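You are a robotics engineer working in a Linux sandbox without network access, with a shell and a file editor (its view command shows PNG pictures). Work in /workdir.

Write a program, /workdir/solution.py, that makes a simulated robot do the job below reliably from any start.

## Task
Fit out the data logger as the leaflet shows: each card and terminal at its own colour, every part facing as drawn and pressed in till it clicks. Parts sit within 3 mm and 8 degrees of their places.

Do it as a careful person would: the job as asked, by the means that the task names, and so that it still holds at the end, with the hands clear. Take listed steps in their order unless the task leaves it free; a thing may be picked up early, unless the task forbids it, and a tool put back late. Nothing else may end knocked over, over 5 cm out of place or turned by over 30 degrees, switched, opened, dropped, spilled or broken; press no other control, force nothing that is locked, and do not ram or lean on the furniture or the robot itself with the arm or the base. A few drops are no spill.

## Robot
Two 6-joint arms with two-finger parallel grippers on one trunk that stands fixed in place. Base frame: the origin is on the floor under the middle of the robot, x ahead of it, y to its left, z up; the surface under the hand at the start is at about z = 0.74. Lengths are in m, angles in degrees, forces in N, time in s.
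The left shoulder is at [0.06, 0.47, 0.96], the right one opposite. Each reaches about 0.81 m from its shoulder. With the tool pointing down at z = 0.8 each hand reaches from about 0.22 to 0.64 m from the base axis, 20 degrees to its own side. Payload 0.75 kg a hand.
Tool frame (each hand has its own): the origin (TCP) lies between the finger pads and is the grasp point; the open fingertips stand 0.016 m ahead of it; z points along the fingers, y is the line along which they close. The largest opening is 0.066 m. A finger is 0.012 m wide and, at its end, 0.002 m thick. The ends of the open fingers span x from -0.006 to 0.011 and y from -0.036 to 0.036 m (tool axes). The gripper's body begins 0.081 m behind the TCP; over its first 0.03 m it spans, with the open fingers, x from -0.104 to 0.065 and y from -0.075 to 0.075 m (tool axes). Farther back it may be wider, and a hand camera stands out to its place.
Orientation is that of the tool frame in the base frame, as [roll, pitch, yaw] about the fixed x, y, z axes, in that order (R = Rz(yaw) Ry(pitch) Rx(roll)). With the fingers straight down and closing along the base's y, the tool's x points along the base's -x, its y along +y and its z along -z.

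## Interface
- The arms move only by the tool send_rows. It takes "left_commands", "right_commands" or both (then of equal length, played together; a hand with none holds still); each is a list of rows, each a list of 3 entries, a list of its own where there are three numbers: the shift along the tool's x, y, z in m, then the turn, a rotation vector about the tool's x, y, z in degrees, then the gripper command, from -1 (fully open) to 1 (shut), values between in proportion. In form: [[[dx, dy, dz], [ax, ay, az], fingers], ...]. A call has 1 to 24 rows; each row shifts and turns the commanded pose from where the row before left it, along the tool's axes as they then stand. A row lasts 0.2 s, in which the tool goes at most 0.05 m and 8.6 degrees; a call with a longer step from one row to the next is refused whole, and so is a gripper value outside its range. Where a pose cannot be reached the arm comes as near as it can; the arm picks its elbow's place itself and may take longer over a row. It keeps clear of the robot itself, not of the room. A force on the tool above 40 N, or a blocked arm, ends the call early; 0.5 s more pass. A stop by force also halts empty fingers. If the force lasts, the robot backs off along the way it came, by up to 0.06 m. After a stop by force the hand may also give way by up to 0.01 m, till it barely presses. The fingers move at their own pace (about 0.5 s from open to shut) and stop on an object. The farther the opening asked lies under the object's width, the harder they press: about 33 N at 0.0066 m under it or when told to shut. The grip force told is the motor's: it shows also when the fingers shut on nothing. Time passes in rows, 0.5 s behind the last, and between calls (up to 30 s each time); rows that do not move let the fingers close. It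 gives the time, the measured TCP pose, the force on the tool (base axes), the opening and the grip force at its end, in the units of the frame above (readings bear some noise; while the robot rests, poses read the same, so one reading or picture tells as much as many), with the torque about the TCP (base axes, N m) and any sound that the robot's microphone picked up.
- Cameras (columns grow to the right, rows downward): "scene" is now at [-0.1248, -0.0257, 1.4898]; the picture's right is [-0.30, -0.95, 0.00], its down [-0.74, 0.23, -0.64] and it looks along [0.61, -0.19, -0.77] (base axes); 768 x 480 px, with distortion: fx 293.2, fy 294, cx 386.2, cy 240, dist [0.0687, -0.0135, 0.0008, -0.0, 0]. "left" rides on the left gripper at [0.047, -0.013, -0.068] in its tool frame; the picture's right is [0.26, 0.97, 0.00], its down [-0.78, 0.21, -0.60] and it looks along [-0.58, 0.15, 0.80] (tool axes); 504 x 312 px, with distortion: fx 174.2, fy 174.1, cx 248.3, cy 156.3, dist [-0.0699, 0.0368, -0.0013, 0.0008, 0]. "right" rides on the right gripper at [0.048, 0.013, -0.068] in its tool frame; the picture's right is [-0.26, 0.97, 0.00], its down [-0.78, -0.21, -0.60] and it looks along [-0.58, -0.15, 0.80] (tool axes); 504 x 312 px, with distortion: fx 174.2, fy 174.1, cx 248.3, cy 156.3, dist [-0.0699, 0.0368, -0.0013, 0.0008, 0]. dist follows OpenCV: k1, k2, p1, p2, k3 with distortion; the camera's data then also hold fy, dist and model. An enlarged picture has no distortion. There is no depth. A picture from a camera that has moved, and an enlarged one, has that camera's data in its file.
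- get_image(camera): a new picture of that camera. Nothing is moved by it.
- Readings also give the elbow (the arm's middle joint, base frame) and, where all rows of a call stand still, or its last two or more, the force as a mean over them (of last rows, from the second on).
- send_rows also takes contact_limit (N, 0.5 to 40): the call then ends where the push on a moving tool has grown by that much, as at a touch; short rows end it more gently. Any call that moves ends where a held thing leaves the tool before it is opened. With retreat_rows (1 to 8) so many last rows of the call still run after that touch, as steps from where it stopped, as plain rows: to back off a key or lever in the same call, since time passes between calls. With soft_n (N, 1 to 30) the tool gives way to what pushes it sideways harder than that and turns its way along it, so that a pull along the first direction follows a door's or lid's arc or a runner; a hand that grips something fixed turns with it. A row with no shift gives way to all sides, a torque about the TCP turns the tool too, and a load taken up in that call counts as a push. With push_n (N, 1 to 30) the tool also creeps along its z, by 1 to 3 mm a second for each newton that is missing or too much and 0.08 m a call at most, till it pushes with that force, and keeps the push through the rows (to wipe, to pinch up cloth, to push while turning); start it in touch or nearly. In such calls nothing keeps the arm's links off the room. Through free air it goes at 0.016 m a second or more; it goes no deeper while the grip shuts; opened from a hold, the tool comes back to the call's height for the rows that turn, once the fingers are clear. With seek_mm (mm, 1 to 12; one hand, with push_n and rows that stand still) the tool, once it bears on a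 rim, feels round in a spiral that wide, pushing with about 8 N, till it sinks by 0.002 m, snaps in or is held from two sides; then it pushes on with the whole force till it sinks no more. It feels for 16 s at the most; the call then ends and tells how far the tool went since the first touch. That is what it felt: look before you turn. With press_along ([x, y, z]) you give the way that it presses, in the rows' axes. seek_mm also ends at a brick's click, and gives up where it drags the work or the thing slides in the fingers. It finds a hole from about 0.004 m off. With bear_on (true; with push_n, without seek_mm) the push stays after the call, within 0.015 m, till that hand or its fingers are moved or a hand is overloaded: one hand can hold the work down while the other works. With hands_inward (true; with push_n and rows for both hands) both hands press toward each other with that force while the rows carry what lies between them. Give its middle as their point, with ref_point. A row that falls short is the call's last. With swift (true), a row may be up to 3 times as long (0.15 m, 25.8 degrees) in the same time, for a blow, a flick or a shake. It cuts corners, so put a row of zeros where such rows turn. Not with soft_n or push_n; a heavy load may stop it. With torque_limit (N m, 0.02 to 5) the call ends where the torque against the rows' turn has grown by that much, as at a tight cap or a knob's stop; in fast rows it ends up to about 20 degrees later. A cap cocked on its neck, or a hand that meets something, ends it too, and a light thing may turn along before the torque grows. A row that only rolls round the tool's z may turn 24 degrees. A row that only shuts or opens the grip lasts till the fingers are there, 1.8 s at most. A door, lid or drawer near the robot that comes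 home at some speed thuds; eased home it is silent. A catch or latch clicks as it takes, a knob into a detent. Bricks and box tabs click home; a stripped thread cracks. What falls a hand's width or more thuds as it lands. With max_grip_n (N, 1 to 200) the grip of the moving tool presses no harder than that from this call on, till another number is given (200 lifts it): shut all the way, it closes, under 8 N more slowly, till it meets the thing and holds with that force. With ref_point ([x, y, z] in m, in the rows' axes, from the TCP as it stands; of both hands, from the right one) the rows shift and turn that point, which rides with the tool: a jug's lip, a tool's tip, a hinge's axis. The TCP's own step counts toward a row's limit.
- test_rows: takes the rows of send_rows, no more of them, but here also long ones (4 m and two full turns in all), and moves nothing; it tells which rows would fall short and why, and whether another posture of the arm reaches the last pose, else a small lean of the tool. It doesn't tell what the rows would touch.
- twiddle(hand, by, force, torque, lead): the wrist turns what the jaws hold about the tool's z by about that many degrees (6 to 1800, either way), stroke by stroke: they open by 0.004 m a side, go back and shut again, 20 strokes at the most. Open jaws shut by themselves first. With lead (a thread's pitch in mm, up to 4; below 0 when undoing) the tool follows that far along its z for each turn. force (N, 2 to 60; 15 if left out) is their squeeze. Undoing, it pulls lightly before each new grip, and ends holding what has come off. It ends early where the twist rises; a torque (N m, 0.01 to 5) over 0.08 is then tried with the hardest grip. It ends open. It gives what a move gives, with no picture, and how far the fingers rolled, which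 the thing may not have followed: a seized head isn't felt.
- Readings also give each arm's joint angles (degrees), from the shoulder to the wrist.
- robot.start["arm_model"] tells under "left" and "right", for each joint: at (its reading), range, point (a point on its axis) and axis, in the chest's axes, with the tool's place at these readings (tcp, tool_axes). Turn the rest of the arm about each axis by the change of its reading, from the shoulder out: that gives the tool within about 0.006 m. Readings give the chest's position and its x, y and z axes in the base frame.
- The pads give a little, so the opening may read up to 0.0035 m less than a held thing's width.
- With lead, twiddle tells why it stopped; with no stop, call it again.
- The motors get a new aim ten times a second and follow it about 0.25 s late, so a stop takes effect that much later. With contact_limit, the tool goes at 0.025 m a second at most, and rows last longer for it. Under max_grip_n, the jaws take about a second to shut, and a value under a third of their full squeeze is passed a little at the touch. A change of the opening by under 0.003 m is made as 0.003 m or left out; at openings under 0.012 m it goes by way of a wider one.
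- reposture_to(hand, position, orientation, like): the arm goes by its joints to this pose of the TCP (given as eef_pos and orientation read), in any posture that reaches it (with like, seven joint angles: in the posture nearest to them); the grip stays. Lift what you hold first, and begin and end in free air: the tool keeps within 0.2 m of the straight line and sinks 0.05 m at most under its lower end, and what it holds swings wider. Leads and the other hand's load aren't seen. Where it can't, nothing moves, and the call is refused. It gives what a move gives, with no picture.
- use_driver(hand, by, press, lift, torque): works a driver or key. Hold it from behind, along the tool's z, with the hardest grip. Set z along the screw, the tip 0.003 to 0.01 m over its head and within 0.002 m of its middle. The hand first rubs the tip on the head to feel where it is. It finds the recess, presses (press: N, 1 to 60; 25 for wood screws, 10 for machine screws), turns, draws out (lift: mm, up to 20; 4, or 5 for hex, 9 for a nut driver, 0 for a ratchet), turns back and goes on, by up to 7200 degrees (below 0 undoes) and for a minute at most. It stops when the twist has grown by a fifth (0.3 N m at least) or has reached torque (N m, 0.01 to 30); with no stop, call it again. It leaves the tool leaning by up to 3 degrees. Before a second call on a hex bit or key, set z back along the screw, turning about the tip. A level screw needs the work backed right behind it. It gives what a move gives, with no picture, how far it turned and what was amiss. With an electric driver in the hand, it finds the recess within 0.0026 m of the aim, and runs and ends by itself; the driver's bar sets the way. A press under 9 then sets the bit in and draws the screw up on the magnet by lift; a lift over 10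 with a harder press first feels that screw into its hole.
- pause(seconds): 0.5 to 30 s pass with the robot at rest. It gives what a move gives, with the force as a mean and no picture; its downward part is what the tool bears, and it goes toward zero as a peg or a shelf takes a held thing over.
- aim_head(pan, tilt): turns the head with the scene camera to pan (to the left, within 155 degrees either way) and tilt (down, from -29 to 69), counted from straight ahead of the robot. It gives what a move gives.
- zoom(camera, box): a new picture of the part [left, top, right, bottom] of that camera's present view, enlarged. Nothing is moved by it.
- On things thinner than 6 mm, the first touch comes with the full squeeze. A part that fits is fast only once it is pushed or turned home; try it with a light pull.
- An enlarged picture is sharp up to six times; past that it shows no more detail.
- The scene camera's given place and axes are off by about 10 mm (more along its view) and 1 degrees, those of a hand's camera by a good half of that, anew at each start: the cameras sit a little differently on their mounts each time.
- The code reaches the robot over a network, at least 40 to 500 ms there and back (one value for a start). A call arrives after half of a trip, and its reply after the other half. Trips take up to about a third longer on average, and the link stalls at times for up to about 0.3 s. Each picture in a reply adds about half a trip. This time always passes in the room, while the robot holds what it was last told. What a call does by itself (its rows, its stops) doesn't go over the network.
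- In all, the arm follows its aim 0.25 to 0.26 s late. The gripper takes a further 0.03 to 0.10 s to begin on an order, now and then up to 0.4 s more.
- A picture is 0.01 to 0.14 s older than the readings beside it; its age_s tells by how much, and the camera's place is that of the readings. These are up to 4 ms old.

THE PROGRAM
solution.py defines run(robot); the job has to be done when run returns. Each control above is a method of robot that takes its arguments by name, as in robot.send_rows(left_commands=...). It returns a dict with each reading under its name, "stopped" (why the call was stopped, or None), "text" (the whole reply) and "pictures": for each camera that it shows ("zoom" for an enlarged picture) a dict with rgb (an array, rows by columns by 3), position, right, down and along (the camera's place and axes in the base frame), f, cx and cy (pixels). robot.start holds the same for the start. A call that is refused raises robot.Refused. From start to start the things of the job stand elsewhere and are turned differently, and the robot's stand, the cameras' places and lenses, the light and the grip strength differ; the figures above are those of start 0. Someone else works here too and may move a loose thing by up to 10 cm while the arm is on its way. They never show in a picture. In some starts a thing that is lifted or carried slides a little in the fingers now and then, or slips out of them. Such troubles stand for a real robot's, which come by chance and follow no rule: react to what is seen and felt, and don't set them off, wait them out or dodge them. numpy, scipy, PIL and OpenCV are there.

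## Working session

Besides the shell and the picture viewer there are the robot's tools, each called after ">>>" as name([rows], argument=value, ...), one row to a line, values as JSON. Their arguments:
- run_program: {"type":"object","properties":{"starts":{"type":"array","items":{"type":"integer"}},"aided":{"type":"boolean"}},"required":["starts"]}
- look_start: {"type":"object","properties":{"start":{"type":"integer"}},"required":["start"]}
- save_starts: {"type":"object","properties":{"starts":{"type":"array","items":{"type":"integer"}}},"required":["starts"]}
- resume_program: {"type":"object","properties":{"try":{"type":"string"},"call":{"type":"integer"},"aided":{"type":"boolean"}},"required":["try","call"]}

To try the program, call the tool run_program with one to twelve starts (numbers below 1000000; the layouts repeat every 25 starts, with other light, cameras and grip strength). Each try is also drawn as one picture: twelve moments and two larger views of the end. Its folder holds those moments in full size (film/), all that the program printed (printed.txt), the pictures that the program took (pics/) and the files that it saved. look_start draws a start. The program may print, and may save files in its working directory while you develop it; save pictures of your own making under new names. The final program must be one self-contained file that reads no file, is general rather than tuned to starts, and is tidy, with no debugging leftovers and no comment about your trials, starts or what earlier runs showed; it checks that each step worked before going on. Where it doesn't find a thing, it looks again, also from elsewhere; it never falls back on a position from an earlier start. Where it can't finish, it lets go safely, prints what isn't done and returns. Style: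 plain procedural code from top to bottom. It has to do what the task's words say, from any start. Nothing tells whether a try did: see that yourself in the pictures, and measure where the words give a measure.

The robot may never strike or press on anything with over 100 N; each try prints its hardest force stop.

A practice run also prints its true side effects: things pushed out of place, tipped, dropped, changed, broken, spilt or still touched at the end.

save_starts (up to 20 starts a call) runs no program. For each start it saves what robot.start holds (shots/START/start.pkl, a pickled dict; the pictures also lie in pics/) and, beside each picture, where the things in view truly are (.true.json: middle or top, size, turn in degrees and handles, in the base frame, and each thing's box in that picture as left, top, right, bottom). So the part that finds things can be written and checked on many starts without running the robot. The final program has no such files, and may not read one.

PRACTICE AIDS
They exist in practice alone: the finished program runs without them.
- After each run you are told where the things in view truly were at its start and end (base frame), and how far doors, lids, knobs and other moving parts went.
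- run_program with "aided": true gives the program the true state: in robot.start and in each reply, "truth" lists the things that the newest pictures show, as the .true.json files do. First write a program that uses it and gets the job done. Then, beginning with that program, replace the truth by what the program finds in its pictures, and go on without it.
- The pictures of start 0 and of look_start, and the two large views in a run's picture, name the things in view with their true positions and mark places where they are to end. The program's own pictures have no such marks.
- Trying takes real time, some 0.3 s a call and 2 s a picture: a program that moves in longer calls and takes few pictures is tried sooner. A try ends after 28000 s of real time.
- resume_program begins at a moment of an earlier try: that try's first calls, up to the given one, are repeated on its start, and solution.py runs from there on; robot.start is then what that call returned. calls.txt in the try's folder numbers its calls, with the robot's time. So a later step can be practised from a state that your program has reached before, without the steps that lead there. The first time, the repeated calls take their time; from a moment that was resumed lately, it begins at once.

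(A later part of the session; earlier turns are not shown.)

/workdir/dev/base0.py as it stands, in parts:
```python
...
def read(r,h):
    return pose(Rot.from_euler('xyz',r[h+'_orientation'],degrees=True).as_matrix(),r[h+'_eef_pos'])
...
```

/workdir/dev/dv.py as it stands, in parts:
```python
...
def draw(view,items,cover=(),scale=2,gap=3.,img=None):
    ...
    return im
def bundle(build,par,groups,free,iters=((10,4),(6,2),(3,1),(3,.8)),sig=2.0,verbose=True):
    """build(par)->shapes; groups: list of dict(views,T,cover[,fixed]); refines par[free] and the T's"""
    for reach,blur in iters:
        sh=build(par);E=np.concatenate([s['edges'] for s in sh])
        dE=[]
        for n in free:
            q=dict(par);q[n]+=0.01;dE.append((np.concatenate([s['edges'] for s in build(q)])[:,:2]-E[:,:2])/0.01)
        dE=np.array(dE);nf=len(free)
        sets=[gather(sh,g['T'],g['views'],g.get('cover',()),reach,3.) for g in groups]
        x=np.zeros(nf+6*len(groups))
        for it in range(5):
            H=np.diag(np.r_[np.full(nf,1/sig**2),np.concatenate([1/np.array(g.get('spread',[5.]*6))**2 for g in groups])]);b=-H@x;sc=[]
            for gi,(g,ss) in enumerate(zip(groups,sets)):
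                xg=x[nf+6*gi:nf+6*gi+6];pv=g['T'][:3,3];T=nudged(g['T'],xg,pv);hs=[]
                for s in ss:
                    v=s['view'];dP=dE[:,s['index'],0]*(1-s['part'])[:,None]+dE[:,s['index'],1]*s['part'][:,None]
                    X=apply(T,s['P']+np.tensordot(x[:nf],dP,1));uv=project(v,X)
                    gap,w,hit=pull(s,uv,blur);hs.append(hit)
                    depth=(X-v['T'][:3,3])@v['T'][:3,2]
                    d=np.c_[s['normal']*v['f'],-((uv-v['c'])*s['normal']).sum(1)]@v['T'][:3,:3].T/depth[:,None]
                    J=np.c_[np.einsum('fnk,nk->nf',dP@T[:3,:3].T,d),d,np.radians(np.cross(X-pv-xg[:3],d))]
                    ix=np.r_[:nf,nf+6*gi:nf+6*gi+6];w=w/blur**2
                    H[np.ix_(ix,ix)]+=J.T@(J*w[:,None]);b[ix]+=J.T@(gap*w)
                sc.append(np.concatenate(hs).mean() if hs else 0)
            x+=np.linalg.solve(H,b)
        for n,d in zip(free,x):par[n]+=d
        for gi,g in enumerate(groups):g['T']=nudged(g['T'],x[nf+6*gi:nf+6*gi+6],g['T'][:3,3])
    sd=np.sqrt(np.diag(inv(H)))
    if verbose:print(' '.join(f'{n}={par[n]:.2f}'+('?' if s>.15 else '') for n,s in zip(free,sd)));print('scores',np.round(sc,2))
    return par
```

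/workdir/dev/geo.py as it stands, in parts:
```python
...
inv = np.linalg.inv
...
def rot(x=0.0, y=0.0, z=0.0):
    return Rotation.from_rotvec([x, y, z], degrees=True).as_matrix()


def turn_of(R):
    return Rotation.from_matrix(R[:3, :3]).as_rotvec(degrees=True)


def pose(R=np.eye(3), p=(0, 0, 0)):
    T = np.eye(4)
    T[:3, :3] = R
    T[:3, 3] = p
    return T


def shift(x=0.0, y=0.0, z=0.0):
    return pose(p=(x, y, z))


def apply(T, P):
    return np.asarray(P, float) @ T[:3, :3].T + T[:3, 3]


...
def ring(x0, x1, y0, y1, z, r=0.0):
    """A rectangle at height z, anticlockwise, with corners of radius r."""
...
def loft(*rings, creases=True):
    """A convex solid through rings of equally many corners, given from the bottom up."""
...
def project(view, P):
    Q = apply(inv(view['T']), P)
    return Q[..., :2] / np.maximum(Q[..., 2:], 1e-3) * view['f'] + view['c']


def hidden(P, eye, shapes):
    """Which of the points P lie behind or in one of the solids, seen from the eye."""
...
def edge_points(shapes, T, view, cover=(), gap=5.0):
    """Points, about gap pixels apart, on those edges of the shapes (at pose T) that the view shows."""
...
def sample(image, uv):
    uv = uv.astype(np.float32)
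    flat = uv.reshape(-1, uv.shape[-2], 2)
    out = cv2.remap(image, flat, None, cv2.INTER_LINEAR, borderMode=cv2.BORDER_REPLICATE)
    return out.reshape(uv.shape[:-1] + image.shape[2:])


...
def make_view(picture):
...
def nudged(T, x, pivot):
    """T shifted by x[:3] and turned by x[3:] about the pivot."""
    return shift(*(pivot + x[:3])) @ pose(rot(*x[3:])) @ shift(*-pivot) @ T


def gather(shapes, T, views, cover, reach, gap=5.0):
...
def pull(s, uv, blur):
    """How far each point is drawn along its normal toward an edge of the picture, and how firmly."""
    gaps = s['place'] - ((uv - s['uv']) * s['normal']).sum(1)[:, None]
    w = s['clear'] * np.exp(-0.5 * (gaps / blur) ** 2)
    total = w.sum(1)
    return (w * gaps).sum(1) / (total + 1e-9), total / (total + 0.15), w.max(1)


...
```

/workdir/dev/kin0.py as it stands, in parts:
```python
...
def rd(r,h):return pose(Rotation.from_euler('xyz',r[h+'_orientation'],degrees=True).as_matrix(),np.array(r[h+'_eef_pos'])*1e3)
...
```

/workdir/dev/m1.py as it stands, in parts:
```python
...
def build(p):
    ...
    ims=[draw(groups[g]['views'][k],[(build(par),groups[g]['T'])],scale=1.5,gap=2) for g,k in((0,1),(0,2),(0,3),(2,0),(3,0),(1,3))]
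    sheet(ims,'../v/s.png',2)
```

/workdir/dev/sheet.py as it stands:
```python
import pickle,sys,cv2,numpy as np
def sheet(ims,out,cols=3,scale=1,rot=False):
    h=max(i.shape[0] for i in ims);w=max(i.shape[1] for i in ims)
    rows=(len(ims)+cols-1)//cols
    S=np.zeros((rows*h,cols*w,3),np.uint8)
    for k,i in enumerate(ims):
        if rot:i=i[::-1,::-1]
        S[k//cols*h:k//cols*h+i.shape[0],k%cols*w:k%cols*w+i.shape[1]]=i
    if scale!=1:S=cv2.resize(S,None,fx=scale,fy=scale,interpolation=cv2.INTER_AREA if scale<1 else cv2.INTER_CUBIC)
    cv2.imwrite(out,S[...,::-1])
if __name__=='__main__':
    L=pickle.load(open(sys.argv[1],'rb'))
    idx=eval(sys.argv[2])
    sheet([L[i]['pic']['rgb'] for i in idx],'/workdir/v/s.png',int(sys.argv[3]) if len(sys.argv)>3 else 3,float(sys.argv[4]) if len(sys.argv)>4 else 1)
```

View /workdir/v/s.png

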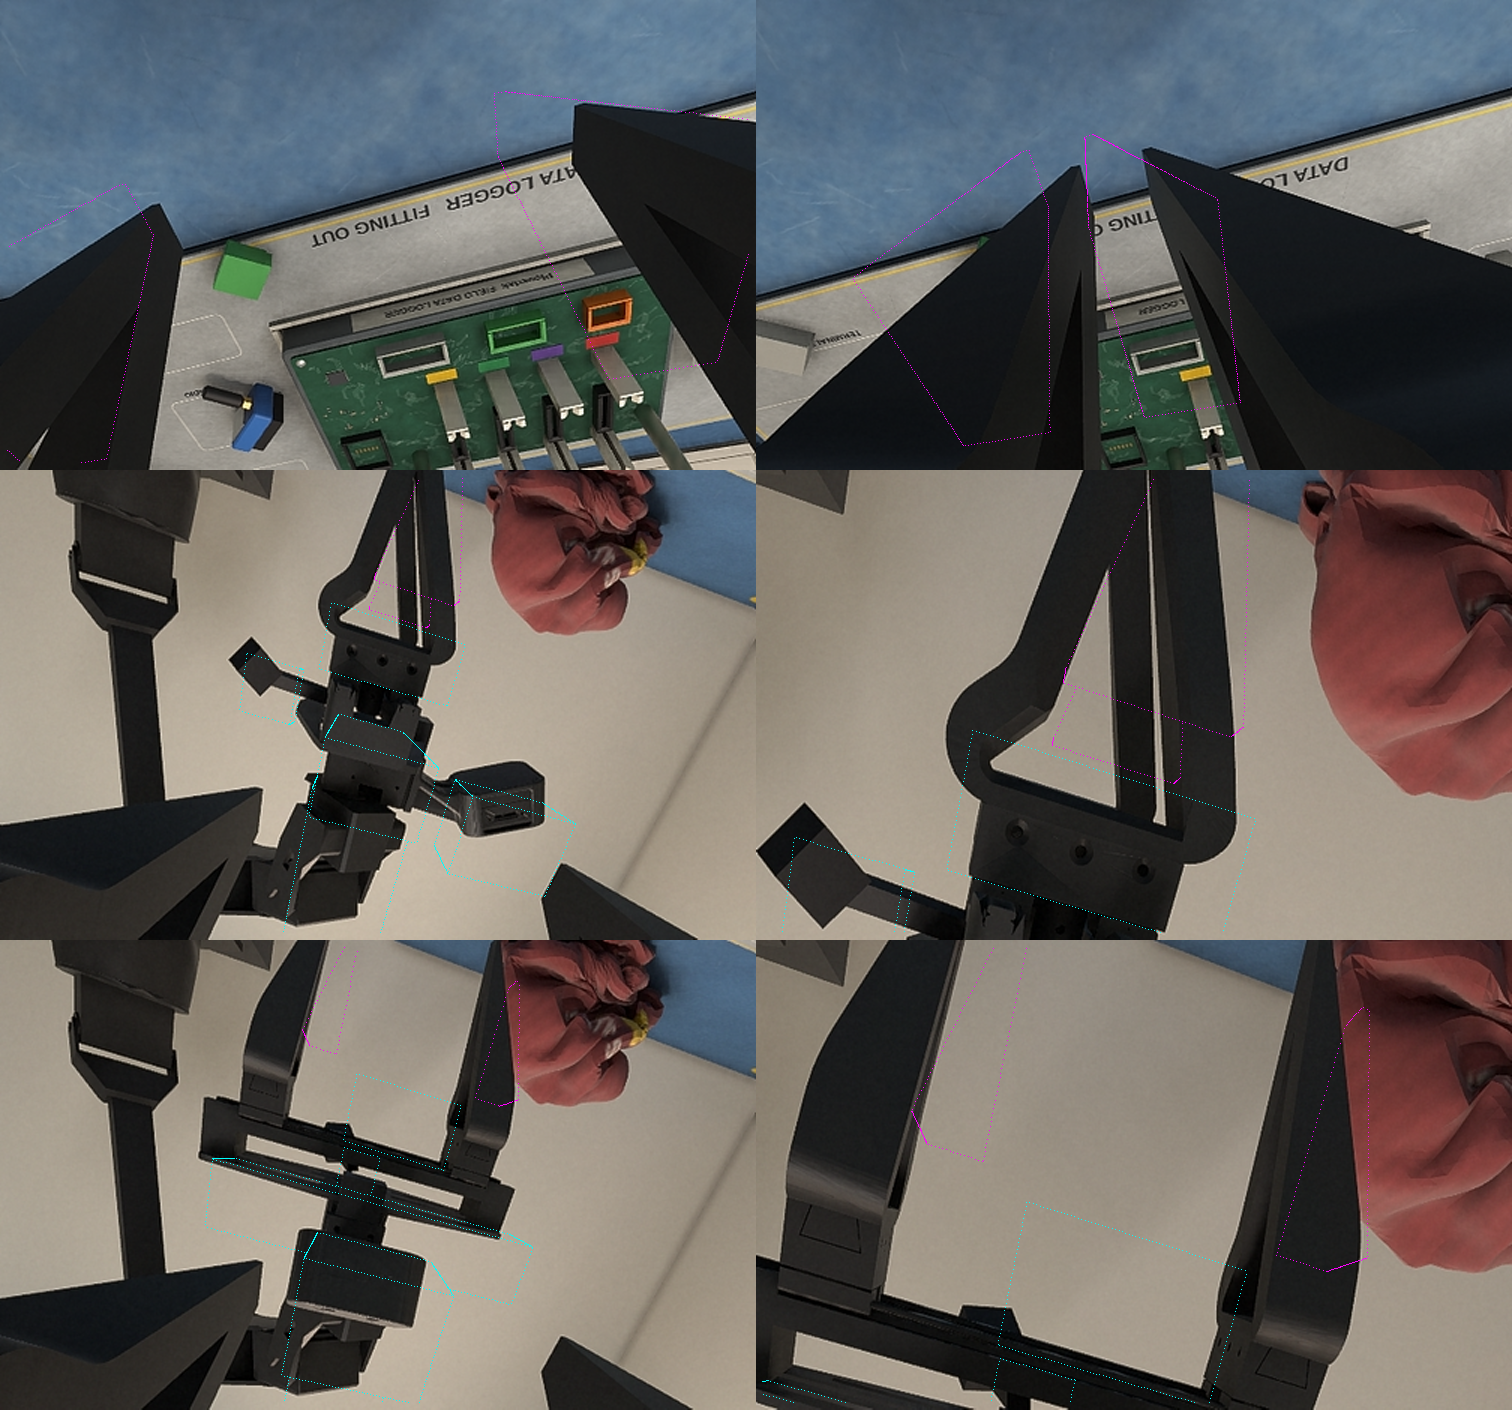

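```bash
cd /workdir/dev; python3 - <<'EOF'
s=open('dv.py').read()
s=s[:s.index('def bundle')]+'''def bundle(build,par,groups,free,iters=((10,4),(6,2),(3,1),(3,.8)),sig=2.0,verbose=True):
    """build(par,key)->shapes; groups: list of dict(views,T); view['key'], view['cover']; refines par[free] and the T's"""
    nf=len(free)
    for reach,blur in iters:
        M={}
        for key in {v.get('key') for g in groups for v in g['views']}:
            sh=build(par,key);E=np.concatenate([s['edges'] for s in sh]);dE=[]
            for n in free:
                q=dict(par);q[n]+=0.01;dE.append((np.concatenate([s['edges'] for s in build(q,key)])[:,:2]-E[:,:2])/0.01)
            M[key]=sh,np.array(dE).reshape(nf,len(E),2,3)
        sets=[sum((gather(M[v.get('key')][0],g['T'],[v],v.get('cover',()),reach,3.) for v in g['views']),[]) for g in groups]
        x=np.zeros(nf+6*len(groups))
        for it in range(5):
            H=np.diag(np.r_[np.full(nf,1/sig**2),np.concatenate([1/np.array(g.get('spread',[5.]*6))**2 for g in groups])]);b=-H@x;sc=[]
            for gi,(g,ss) in enumerate(zip(groups,sets)):
                xg=x[nf+6*gi:nf+6*gi+6];pv=g['T'][:3,3];T=nudged(g['T'],xg,pv);hs=[]
                for s in ss:
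                    v=s['view'];dE=M[v.get('key')][1];dP=dE[:,s['index'],0]*(1-s['part'])[:,None]+dE[:,s['index'],1]*s['part'][:,None]
                    X=apply(T,s['P']+np.tensordot(x[:nf],dP,1));uv=project(v,X)
                    gap,w,hit=pull(s,uv,blur);hs.append(hit)
                    depth=(X-v['T'][:3,3])@v['T'][:3,2]
                    d=np.c_[s['normal']*v['f'],-((uv-v['c'])*s['normal']).sum(1)]@v['T'][:3,:3].T/depth[:,None]
                    J=np.c_[np.einsum('fnk,nk->nf',dP@T[:3,:3].T,d),d,np.radians(np.cross(X-pv-xg[:3],d))]
                    ix=np.r_[:nf,nf+6*gi:nf+6*gi+6];w=w/blur**2
                    H[np.ix_(ix,ix)]+=J.T@(J*w[:,None]);b[ix]+=J.T@(gap*w)
                sc.append(np.concatenate(hs).mean() if hs else 0)
            x+=np.linalg.solve(H,b)
        for n,d in zip(free,x):par[n]+=d
        for gi,g in enumerate(groups):g['T']=nudged(g['T'],x[nf+6*gi:nf+6*gi+6],g['T'][:3,3])
    sd=np.sqrt(np.diag(inv(H)))
    if verbose:print(' '.join(f'{n}={par[n]:.2f}'+('?' if s>.15 else '') for n,s in zip(free,sd)));print('scores',np.round(sc,2))
    return par
np.set_printoptions(precision=2,suppress=True,linewidth=200)
'''
open('dv.py','w').write(s)
EOF
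cat > m2.py <<'EOF'
from dv import *
from kin0 import rd
from scipy.optimize import least_squares
L=pickle.load(open('../runs/007_start0/log.pkl','rb'))
views=[]
for i,l in enumerate(L):
    if l['pic']['f']<200:continue
    v=make_view(l['pic']);v['T']=inv(rd(l['r'],'right'))@v['T'];v['key']=l['r']['right_gripper_width']*1e3;v['tag']=l['tag'];views.append(v)
for v in views[:3]:v['T']=views[0]['T']
obs=[(0,-1,'a',160,204),(0,-1,'b',181,249),(0,-1,'v',140,310),(0,1,'a',575,106),(0,1,'b',573,168),(0,1,'v',646,206),(0,1,'o',583,103),
(2,-1,'a',324,166),(2,-1,'b',338,215),(2,-1,'v',326,268),(2,1,'a',387,151),(2,1,'b',394,198),(2,1,'v',425,254),(2,1,'o',394,148)]
def res(x):
    P=dict(zip('abvo',x[6:].reshape(4,3)));T=pose(rot(*x[3:6]),x[:3]);r=[]
    for k,s,n,u,v in obs:
        p=(P[n]+[0,views[k]['key']/2,0])*[1,s,1]
        r+=list(project(views[k],apply(T,p))-(np.array([u,v])+.5)/1.5+.5)
    return np.r_[r,x[3:6]/1.,(P['a'][2]-16)*3,(P['b'][2]-16)*3,(P['a'][0]+P['b'][0])*3,(P['o'][2]-16)*3]
s=least_squares(res,np.r_[np.zeros(6),6,0,16,-6,0,16,0,0,0,6,2,16]);print(s.x[:6],s.x[6:].reshape(4,3),s.fun)
pickle.dump(s.x,open('f0.pkl','wb'))
EOF
python3 m2.py
python3 - <<'EOF'
import pickle,sys
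sys.path.insert(0,'/workdir/dev')
from sheet import sheet
D=[pickle.load(open(f'/workdir/shots/{s}/start.pkl','rb')) for s in range(12)]
print([(d['pictures']['left']['f'],d['pictures']['right']['f'],d['pictures']['left']['cx']) for d in D])
sheet([d['pictures']['scene']['rgb'] for d in D],'/workdir/v/s.png',3,0.66)
EOF
```

```text
[ 1.78  9.12 -9.92  0.37 -0.14  0.41] [[ 4.77 -0.03 16.07]
 [-4.77 -0.15 15.9 ]
 [-1.74  1.74 -1.74]
 [ 5.09  1.09 16.03]] [-0.58 -0.24  0.73 -0.25 -0.59 -0.64  0.08  0.83 -0.34 -2.76 -0.33  0.46  0.21  0.33  0.12 -0.4   0.18 -0.19  0.3   2.12 -0.15 -0.07  1.23  2.81 -0.39 -1.75 -0.22 -0.31  0.37 -0.14  0.41  0.21 -0.29
 -0.    0.08]
[(174.2, 174.2, 248.3), (174.2, 174.2, 248.3), (174.2, 174.2, 248.3), (174.2, 174.2, 248.3), (174.2, 174.2, 248.3), (174.2, 174.2, 248.3), (174.2, 174.2, 248.3), (174.2, 174.2, 248.3), (174.2, 174.2, 248.3), (174.2, 174.2, 248.3), (174.2, 174.2, 248.3), (174.2, 174.2, 248.3)]
```

View /workdir/v/s.png

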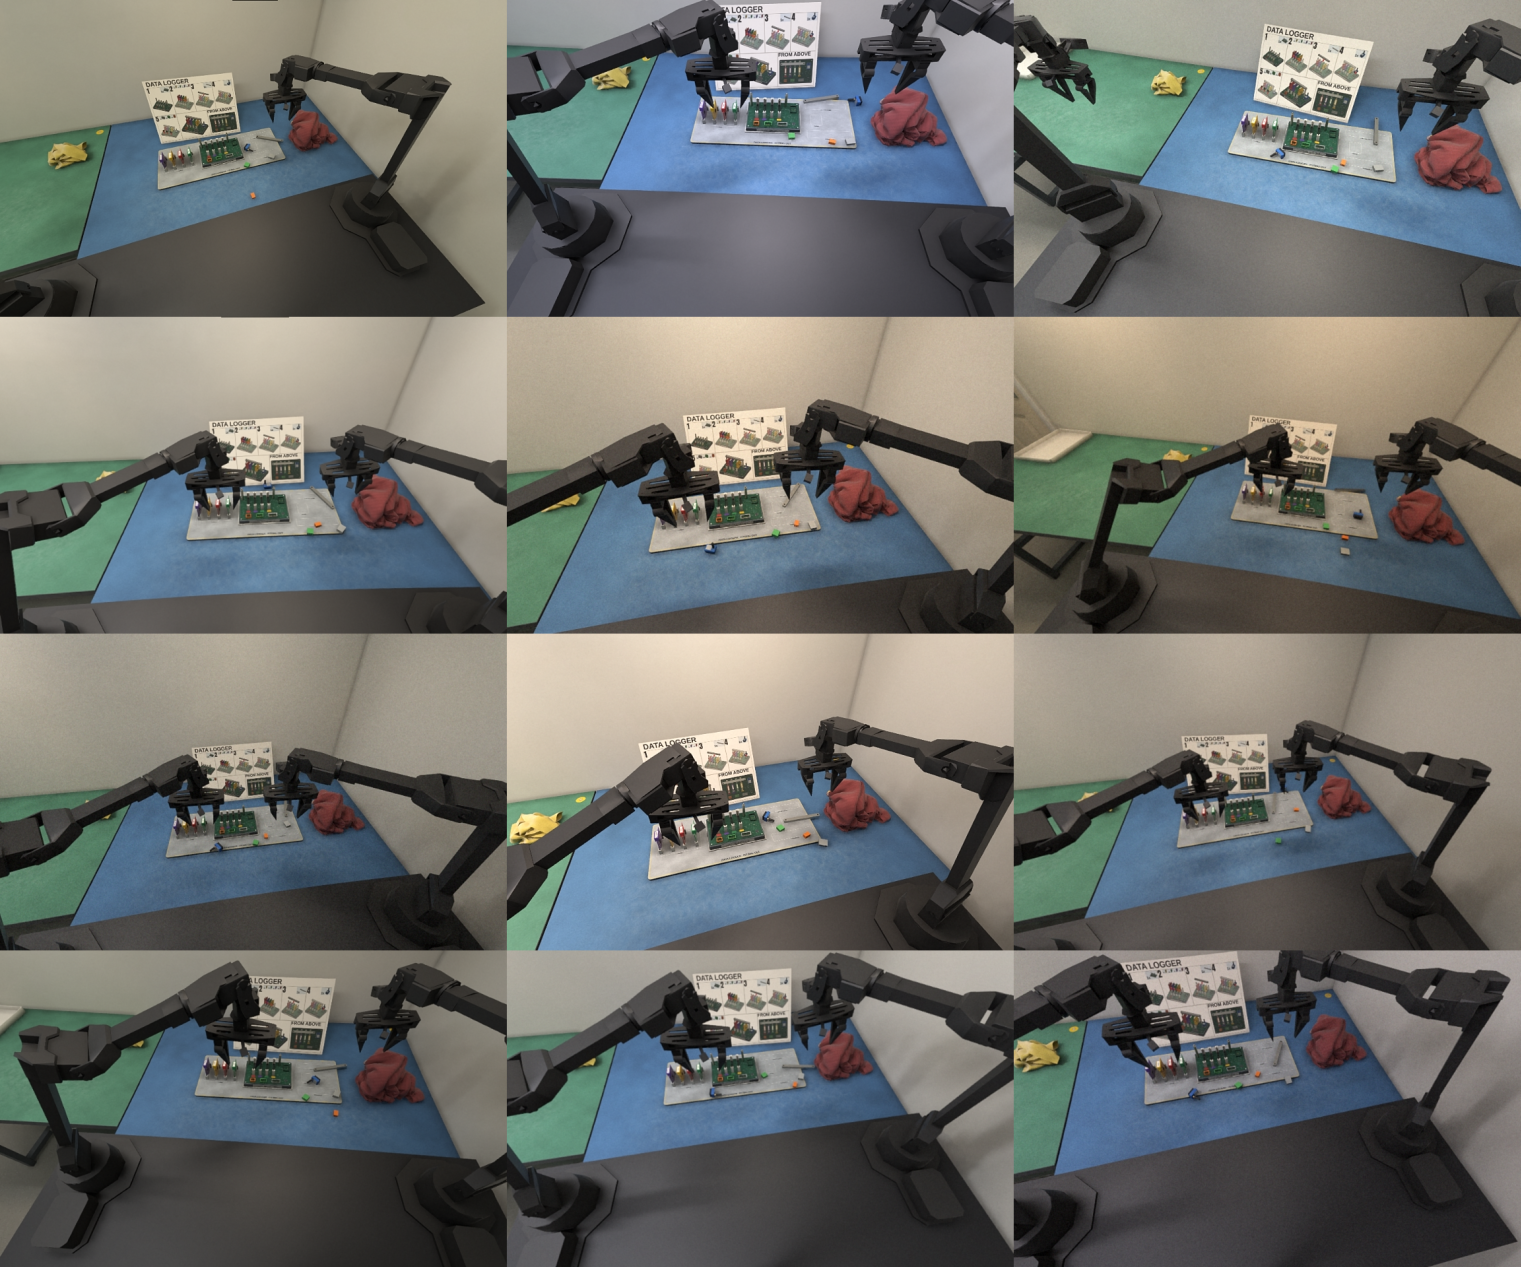

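```bash
cd /workdir/dev; cat > m3.py <<'EOF'
from dv import *
from kin0 import rd
from itertools import product
par=dict(ta=-4.8,tb=4.8,ti=0.,to=1.2,ba=-17.,bb=21.,bi=3.5,bo=15.,bi2=3.5,bo2=15.,tz=16.)
def build(p,w):
    globals().update(p);out=[]
    for s in(-1,1):
        r0=np.array([[bb,bo,-25],[ba,bo2,-25],[ba,bi2,-25],[bb,bi,-25]]);r1=ring(ta,tb,ti,to,tz)
        rs=[(r+[0,w/2,0])*[1,s,1] for r in(r0,r1)]
        sh=loft(*[r[::s] for r in rs],creases=False)
        keep=(sh['edges'][:,:2,2].max(1)>0)
        out.append(dict(sh,edges=sh['edges'][keep],sharp=sh['sharp'][keep]))
    return out
def coarse(v,sh):
    P,uv,n,_,_=edge_points(sh,np.eye(4),v,(),6)
    g=v['tone'].mean(2);g=np.minimum(g,np.percentile(g,15)+0.5);g=cv2.GaussianBlur(g,(0,0),1.5)
    D=np.array(list(product(np.arange(-20,21,2.),repeat=3)))
    sgn=np.where(hidden(apply(v['T'],np.c_[(uv+2*n-v['c'])/v['f'],np.ones(len(uv))]*300),v['T'][:3,3],sh),-1,1)[:,None]*n
    U=project(v,P[None]+D[:,None])
    sc=(sample(g,U+3*sgn)-sample(g,U-3*sgn)).mean(1)
    return shift(*D[sc.argmax()])
groups=[]
for s in range(12):
    d=pickle.load(open(f'../shots/{s}/start.pkl','rb'))
    for h in('left','right'):
        v=make_view(d['pictures'][h]);v['T']=inv(rd(d,h))@v['T'];v['key']=66.
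        if s<2:print(v['T'][:3,3])
        groups.append(dict(views=[v],T=coarse(v,build(par,66)),spread=[5,5,5,.4,.4,.4]))
L=pickle.load(open('../runs/007_start0/log.pkl','rb'))+pickle.load(open('../runs/006_start0/log.pkl','rb'))
vs=[]
for l in L:
    if l['tag'] in('own','finger') and l['r']['right_gripper_width']>0.005:
        v=make_view(l['pic']);v['T']=groups[1]['views'][0]['T'];v['key']=l['r']['right_gripper_width']*1e3;vs.append(v)
groups.append(dict(views=vs,T=groups[1]['T'],spread=[5,5,5,.4,.4,.4]))
bundle(build,par,groups,[k for k in par if k not in('tz','ta')],iters=((12,5),(10,4),(6,2),(4,1.5),(3,1),(3,.8)))
X=np.array([np.r_[g['T'][:3,3],turn_of(g['T'])] for g in groups]);print(X[::3],X.mean(0),X.std(0))
sheet([draw(v,[(build(par,v['key']),g['T'])],scale=1.5,gap=2) for g,v in [(groups[-1],vs[i]) for i in(1,3,5)]+[(groups[i],groups[i]['views'][0]) for i in (4,)]],'../v/s.png',2)
EOF
python3 m3.py
```

```text
[ 47.89 -13.06 -67.57]
[ 46.4   11.89 -67.54]
[ 48.07 -12.94 -67.67]
[ 46.66  11.66 -67.34]
tb=7.63? ti=0.03? to=-2.24? ba=-17.23? bb=13.30? bi=3.50? bo=24.83? bi2=2.41? bo2=15.00?
scores [0.89 0.59 0.61 0.63 0.82 0.79 0.92 0.87 0.92 0.84 0.85 0.84 0.89 0.79 0.91 0.78 0.88 0.64 0.89 0.86 0.9  0.62 0.9  0.82 0.28]
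[[  0.62   1.92   0.5    0.73   0.86  -0.76]
 [  2.97   7.81  -4.32   0.29  -0.65  -0.64]
 [  4.34  -5.88  -8.12   0.88  -0.15  -0.9 ]
 [  2.59   2.97  -6.23  -0.84   1.08   0.7 ]
 [  3.22  -2.27  -2.77   0.76   0.01  -0.85]
 [  0.6    1.79  -5.33  -0.41   1.     0.27]
 [  4.87  -4.12 -14.66   0.42   1.06  -0.43]
 [  7.08  -4.63  -4.6    0.85  -1.21  -1.26]
 [ -1.57   8.72  -3.64   0.85  -3.79   0.09]] [ 2.56  0.45 -4.62  0.4   0.02 -0.46] [3.71 4.47 4.32 0.73 1.22 0.78]
```

View /workdir/v/s.png

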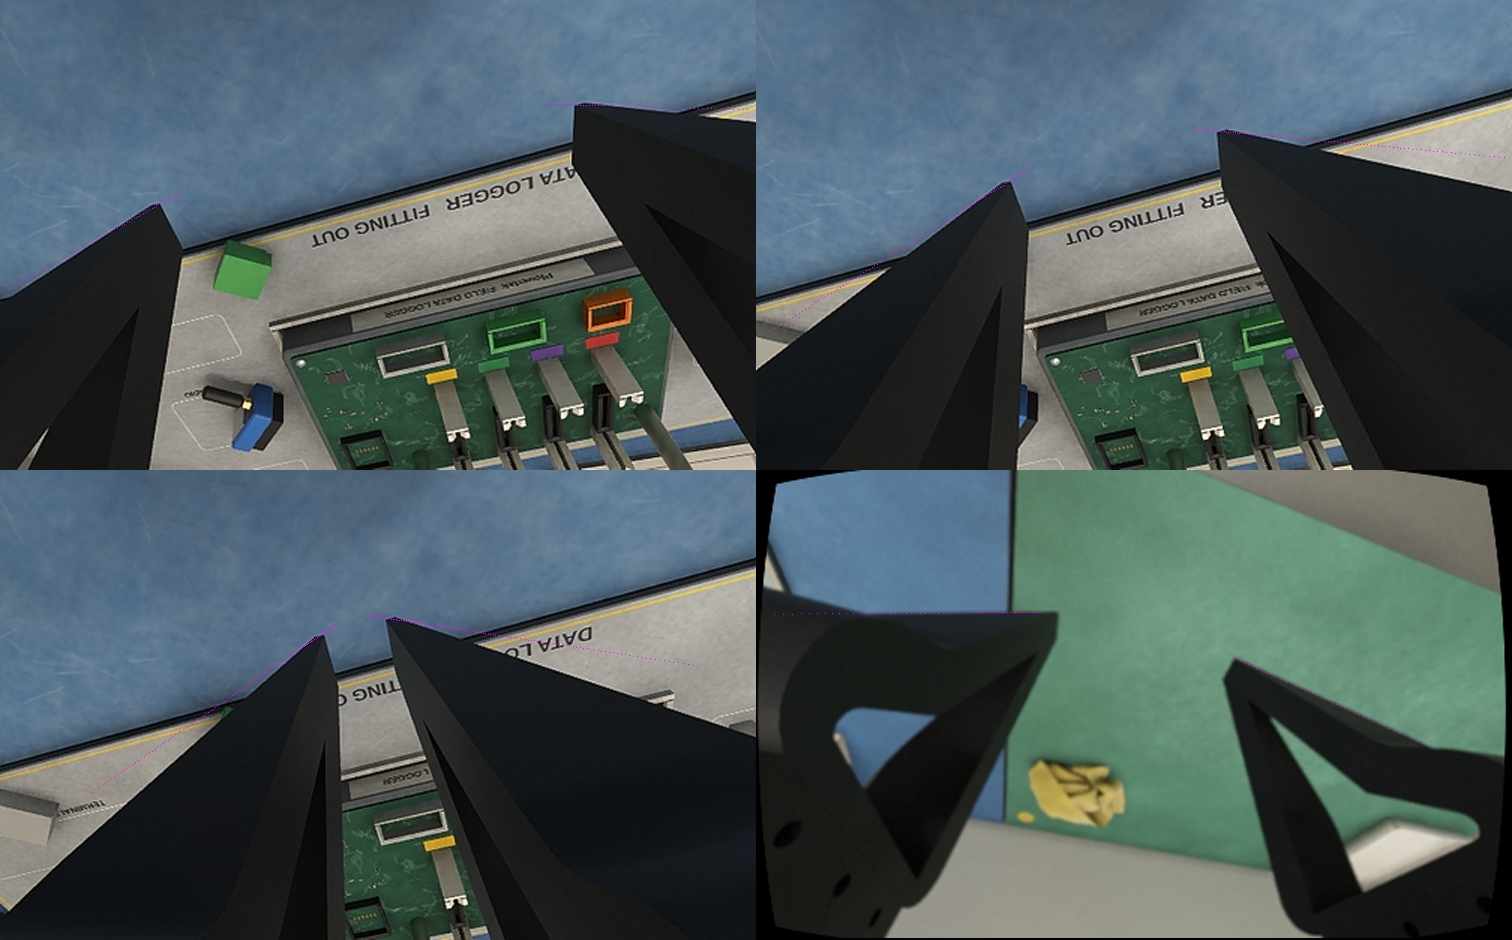

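```bash
cd /workdir/dev; python3 - <<'EOF'
s=open('m3.py').read()
a=s.index('def build');b=s.index('def coarse')
s=s[:a]+'''def build(p,w):
    globals().update(p);out=[]
    for s in(-1,1):
        V=((np.array([[bb,bo,-15],[tb,to,tz],[tb,ti,tz],[ta,ti,tz],[ba,bi,-30]])+[0,w/2,0])*[1,s,1])[::s]
        n=np.tile([1.,0,0],(4,1))
        out.append(dict(edges=np.stack([V[:-1],V[1:],n,n],1),sharp=np.ones(4,bool),corners=V,planes=None))
    return out
'''+s[b:]
s=s.replace("par=dict(ta=-4.8,tb=4.8,ti=0.,to=1.2,ba=-17.,bb=21.,bi=3.5,bo=15.,bi2=3.5,bo2=15.,tz=16.)","par=dict(ta=-4.8,tb=4.8,ti=0.,to=1.2,ba=-17.,bb=16.,bi=3.5,bo=13.,tz=16.)")
a=s.index('    sgn=');b=s.index('    U=project')
s=s[:a]+'    sgn=-n\n'+s[b:]
s=s.replace("    return shift(*D[sc.argmax()])","    print(sc.max().round(2),sc.min().round(2),end=' ');return shift(*D[sc.argmax()])")
s=s.replace("'T'][:3,3])\n        groups","'T'][:3,3])\n        groups").replace("if s<2:print(v['T'][:3,3])","pass")
s=s.replace(">0.005",">0.025").replace("(1,3,5)","(1,3,4)")
open('m3.py','w').write(s)
EOF
python3 m3.py
```

```text
0.31 -0.07 0.29 -0.06 0.26 -0.05 0.26 -0.05 0.23 -0.06 0.32 -0.07 0.24 -0.05 0.27 -0.05 0.25 -0.09 0.25 -0.06 0.3 -0.07 0.27 -0.06 0.27 -0.07 0.26 -0.06 0.28 -0.06 0.28 -0.06 0.3 -0.07 0.25 -0.07 0.29 -0.06 0.29 -0.05 0.27 -0.07 0.29 -0.04 0.24 -0.04 0.3 -0.04 tb=5.03 ti=-0.03 to=1.76 ba=-21.30? bb=11.19 bi=4.52 bo=15.55?
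scores [0.92 0.87 0.84 0.87 0.9  0.83 0.89 0.9  0.88 0.84 0.8  0.89 0.89 0.85 0.79 0.9  0.88 0.86 0.79 0.88 0.88 0.91 0.86 0.84 0.86]
[[-1.26  5.67 10.53 -0.26  0.04  0.19]
 [ 3.05  4.59 -3.52 -0.13 -0.32 -0.44]
 [ 4.65 -3.02 -4.31  0.99 -0.3   0.29]
 [ 2.49  0.69 -1.45 -0.46  0.3  -0.05]
 [ 2.18  1.83  5.42  0.51 -0.33  0.53]
 [ 1.02  0.78 -2.55 -0.46  0.06 -0.17]
 [ 3.44 -4.76 -6.85 -0.47  0.04 -1.41]
 [ 8.99  0.09 -6.64  0.45  0.48  0.54]
 [ 1.67  8.56 -9.26 -0.04  0.04 -0.01]] [ 2.56  1.22 -0.56  0.11  0.01 -0.21] [4.18 3.8  5.4  0.43 0.38 0.61]
```

```bash
cd /workdir/dev
cat > c1.py <<'EOF'
from dv import *
L=pickle.load(open('../runs/005_start0/log.pkl','rb'))
def crop(i,x,y,w=126,s=4):
    im=L[i]['pic']['rgb'][y:y+int(w*.75),x:x+w];im=(255*(im/255.)**0.7).astype(np.uint8)
    return cv2.resize(im,None,fx=s,fy=s,interpolation=cv2.INTER_CUBIC)
sheet([crop(4,30,15),crop(4,50,180),crop(4,140,0),crop(9,360,90),crop(13,250,200),crop(18,220,200),crop(7,220,100),crop(19,290,120,168,3),crop(25,230,110)],'../v/s.png')
EOF
python3 c1.py
```

```text
(no output)
```

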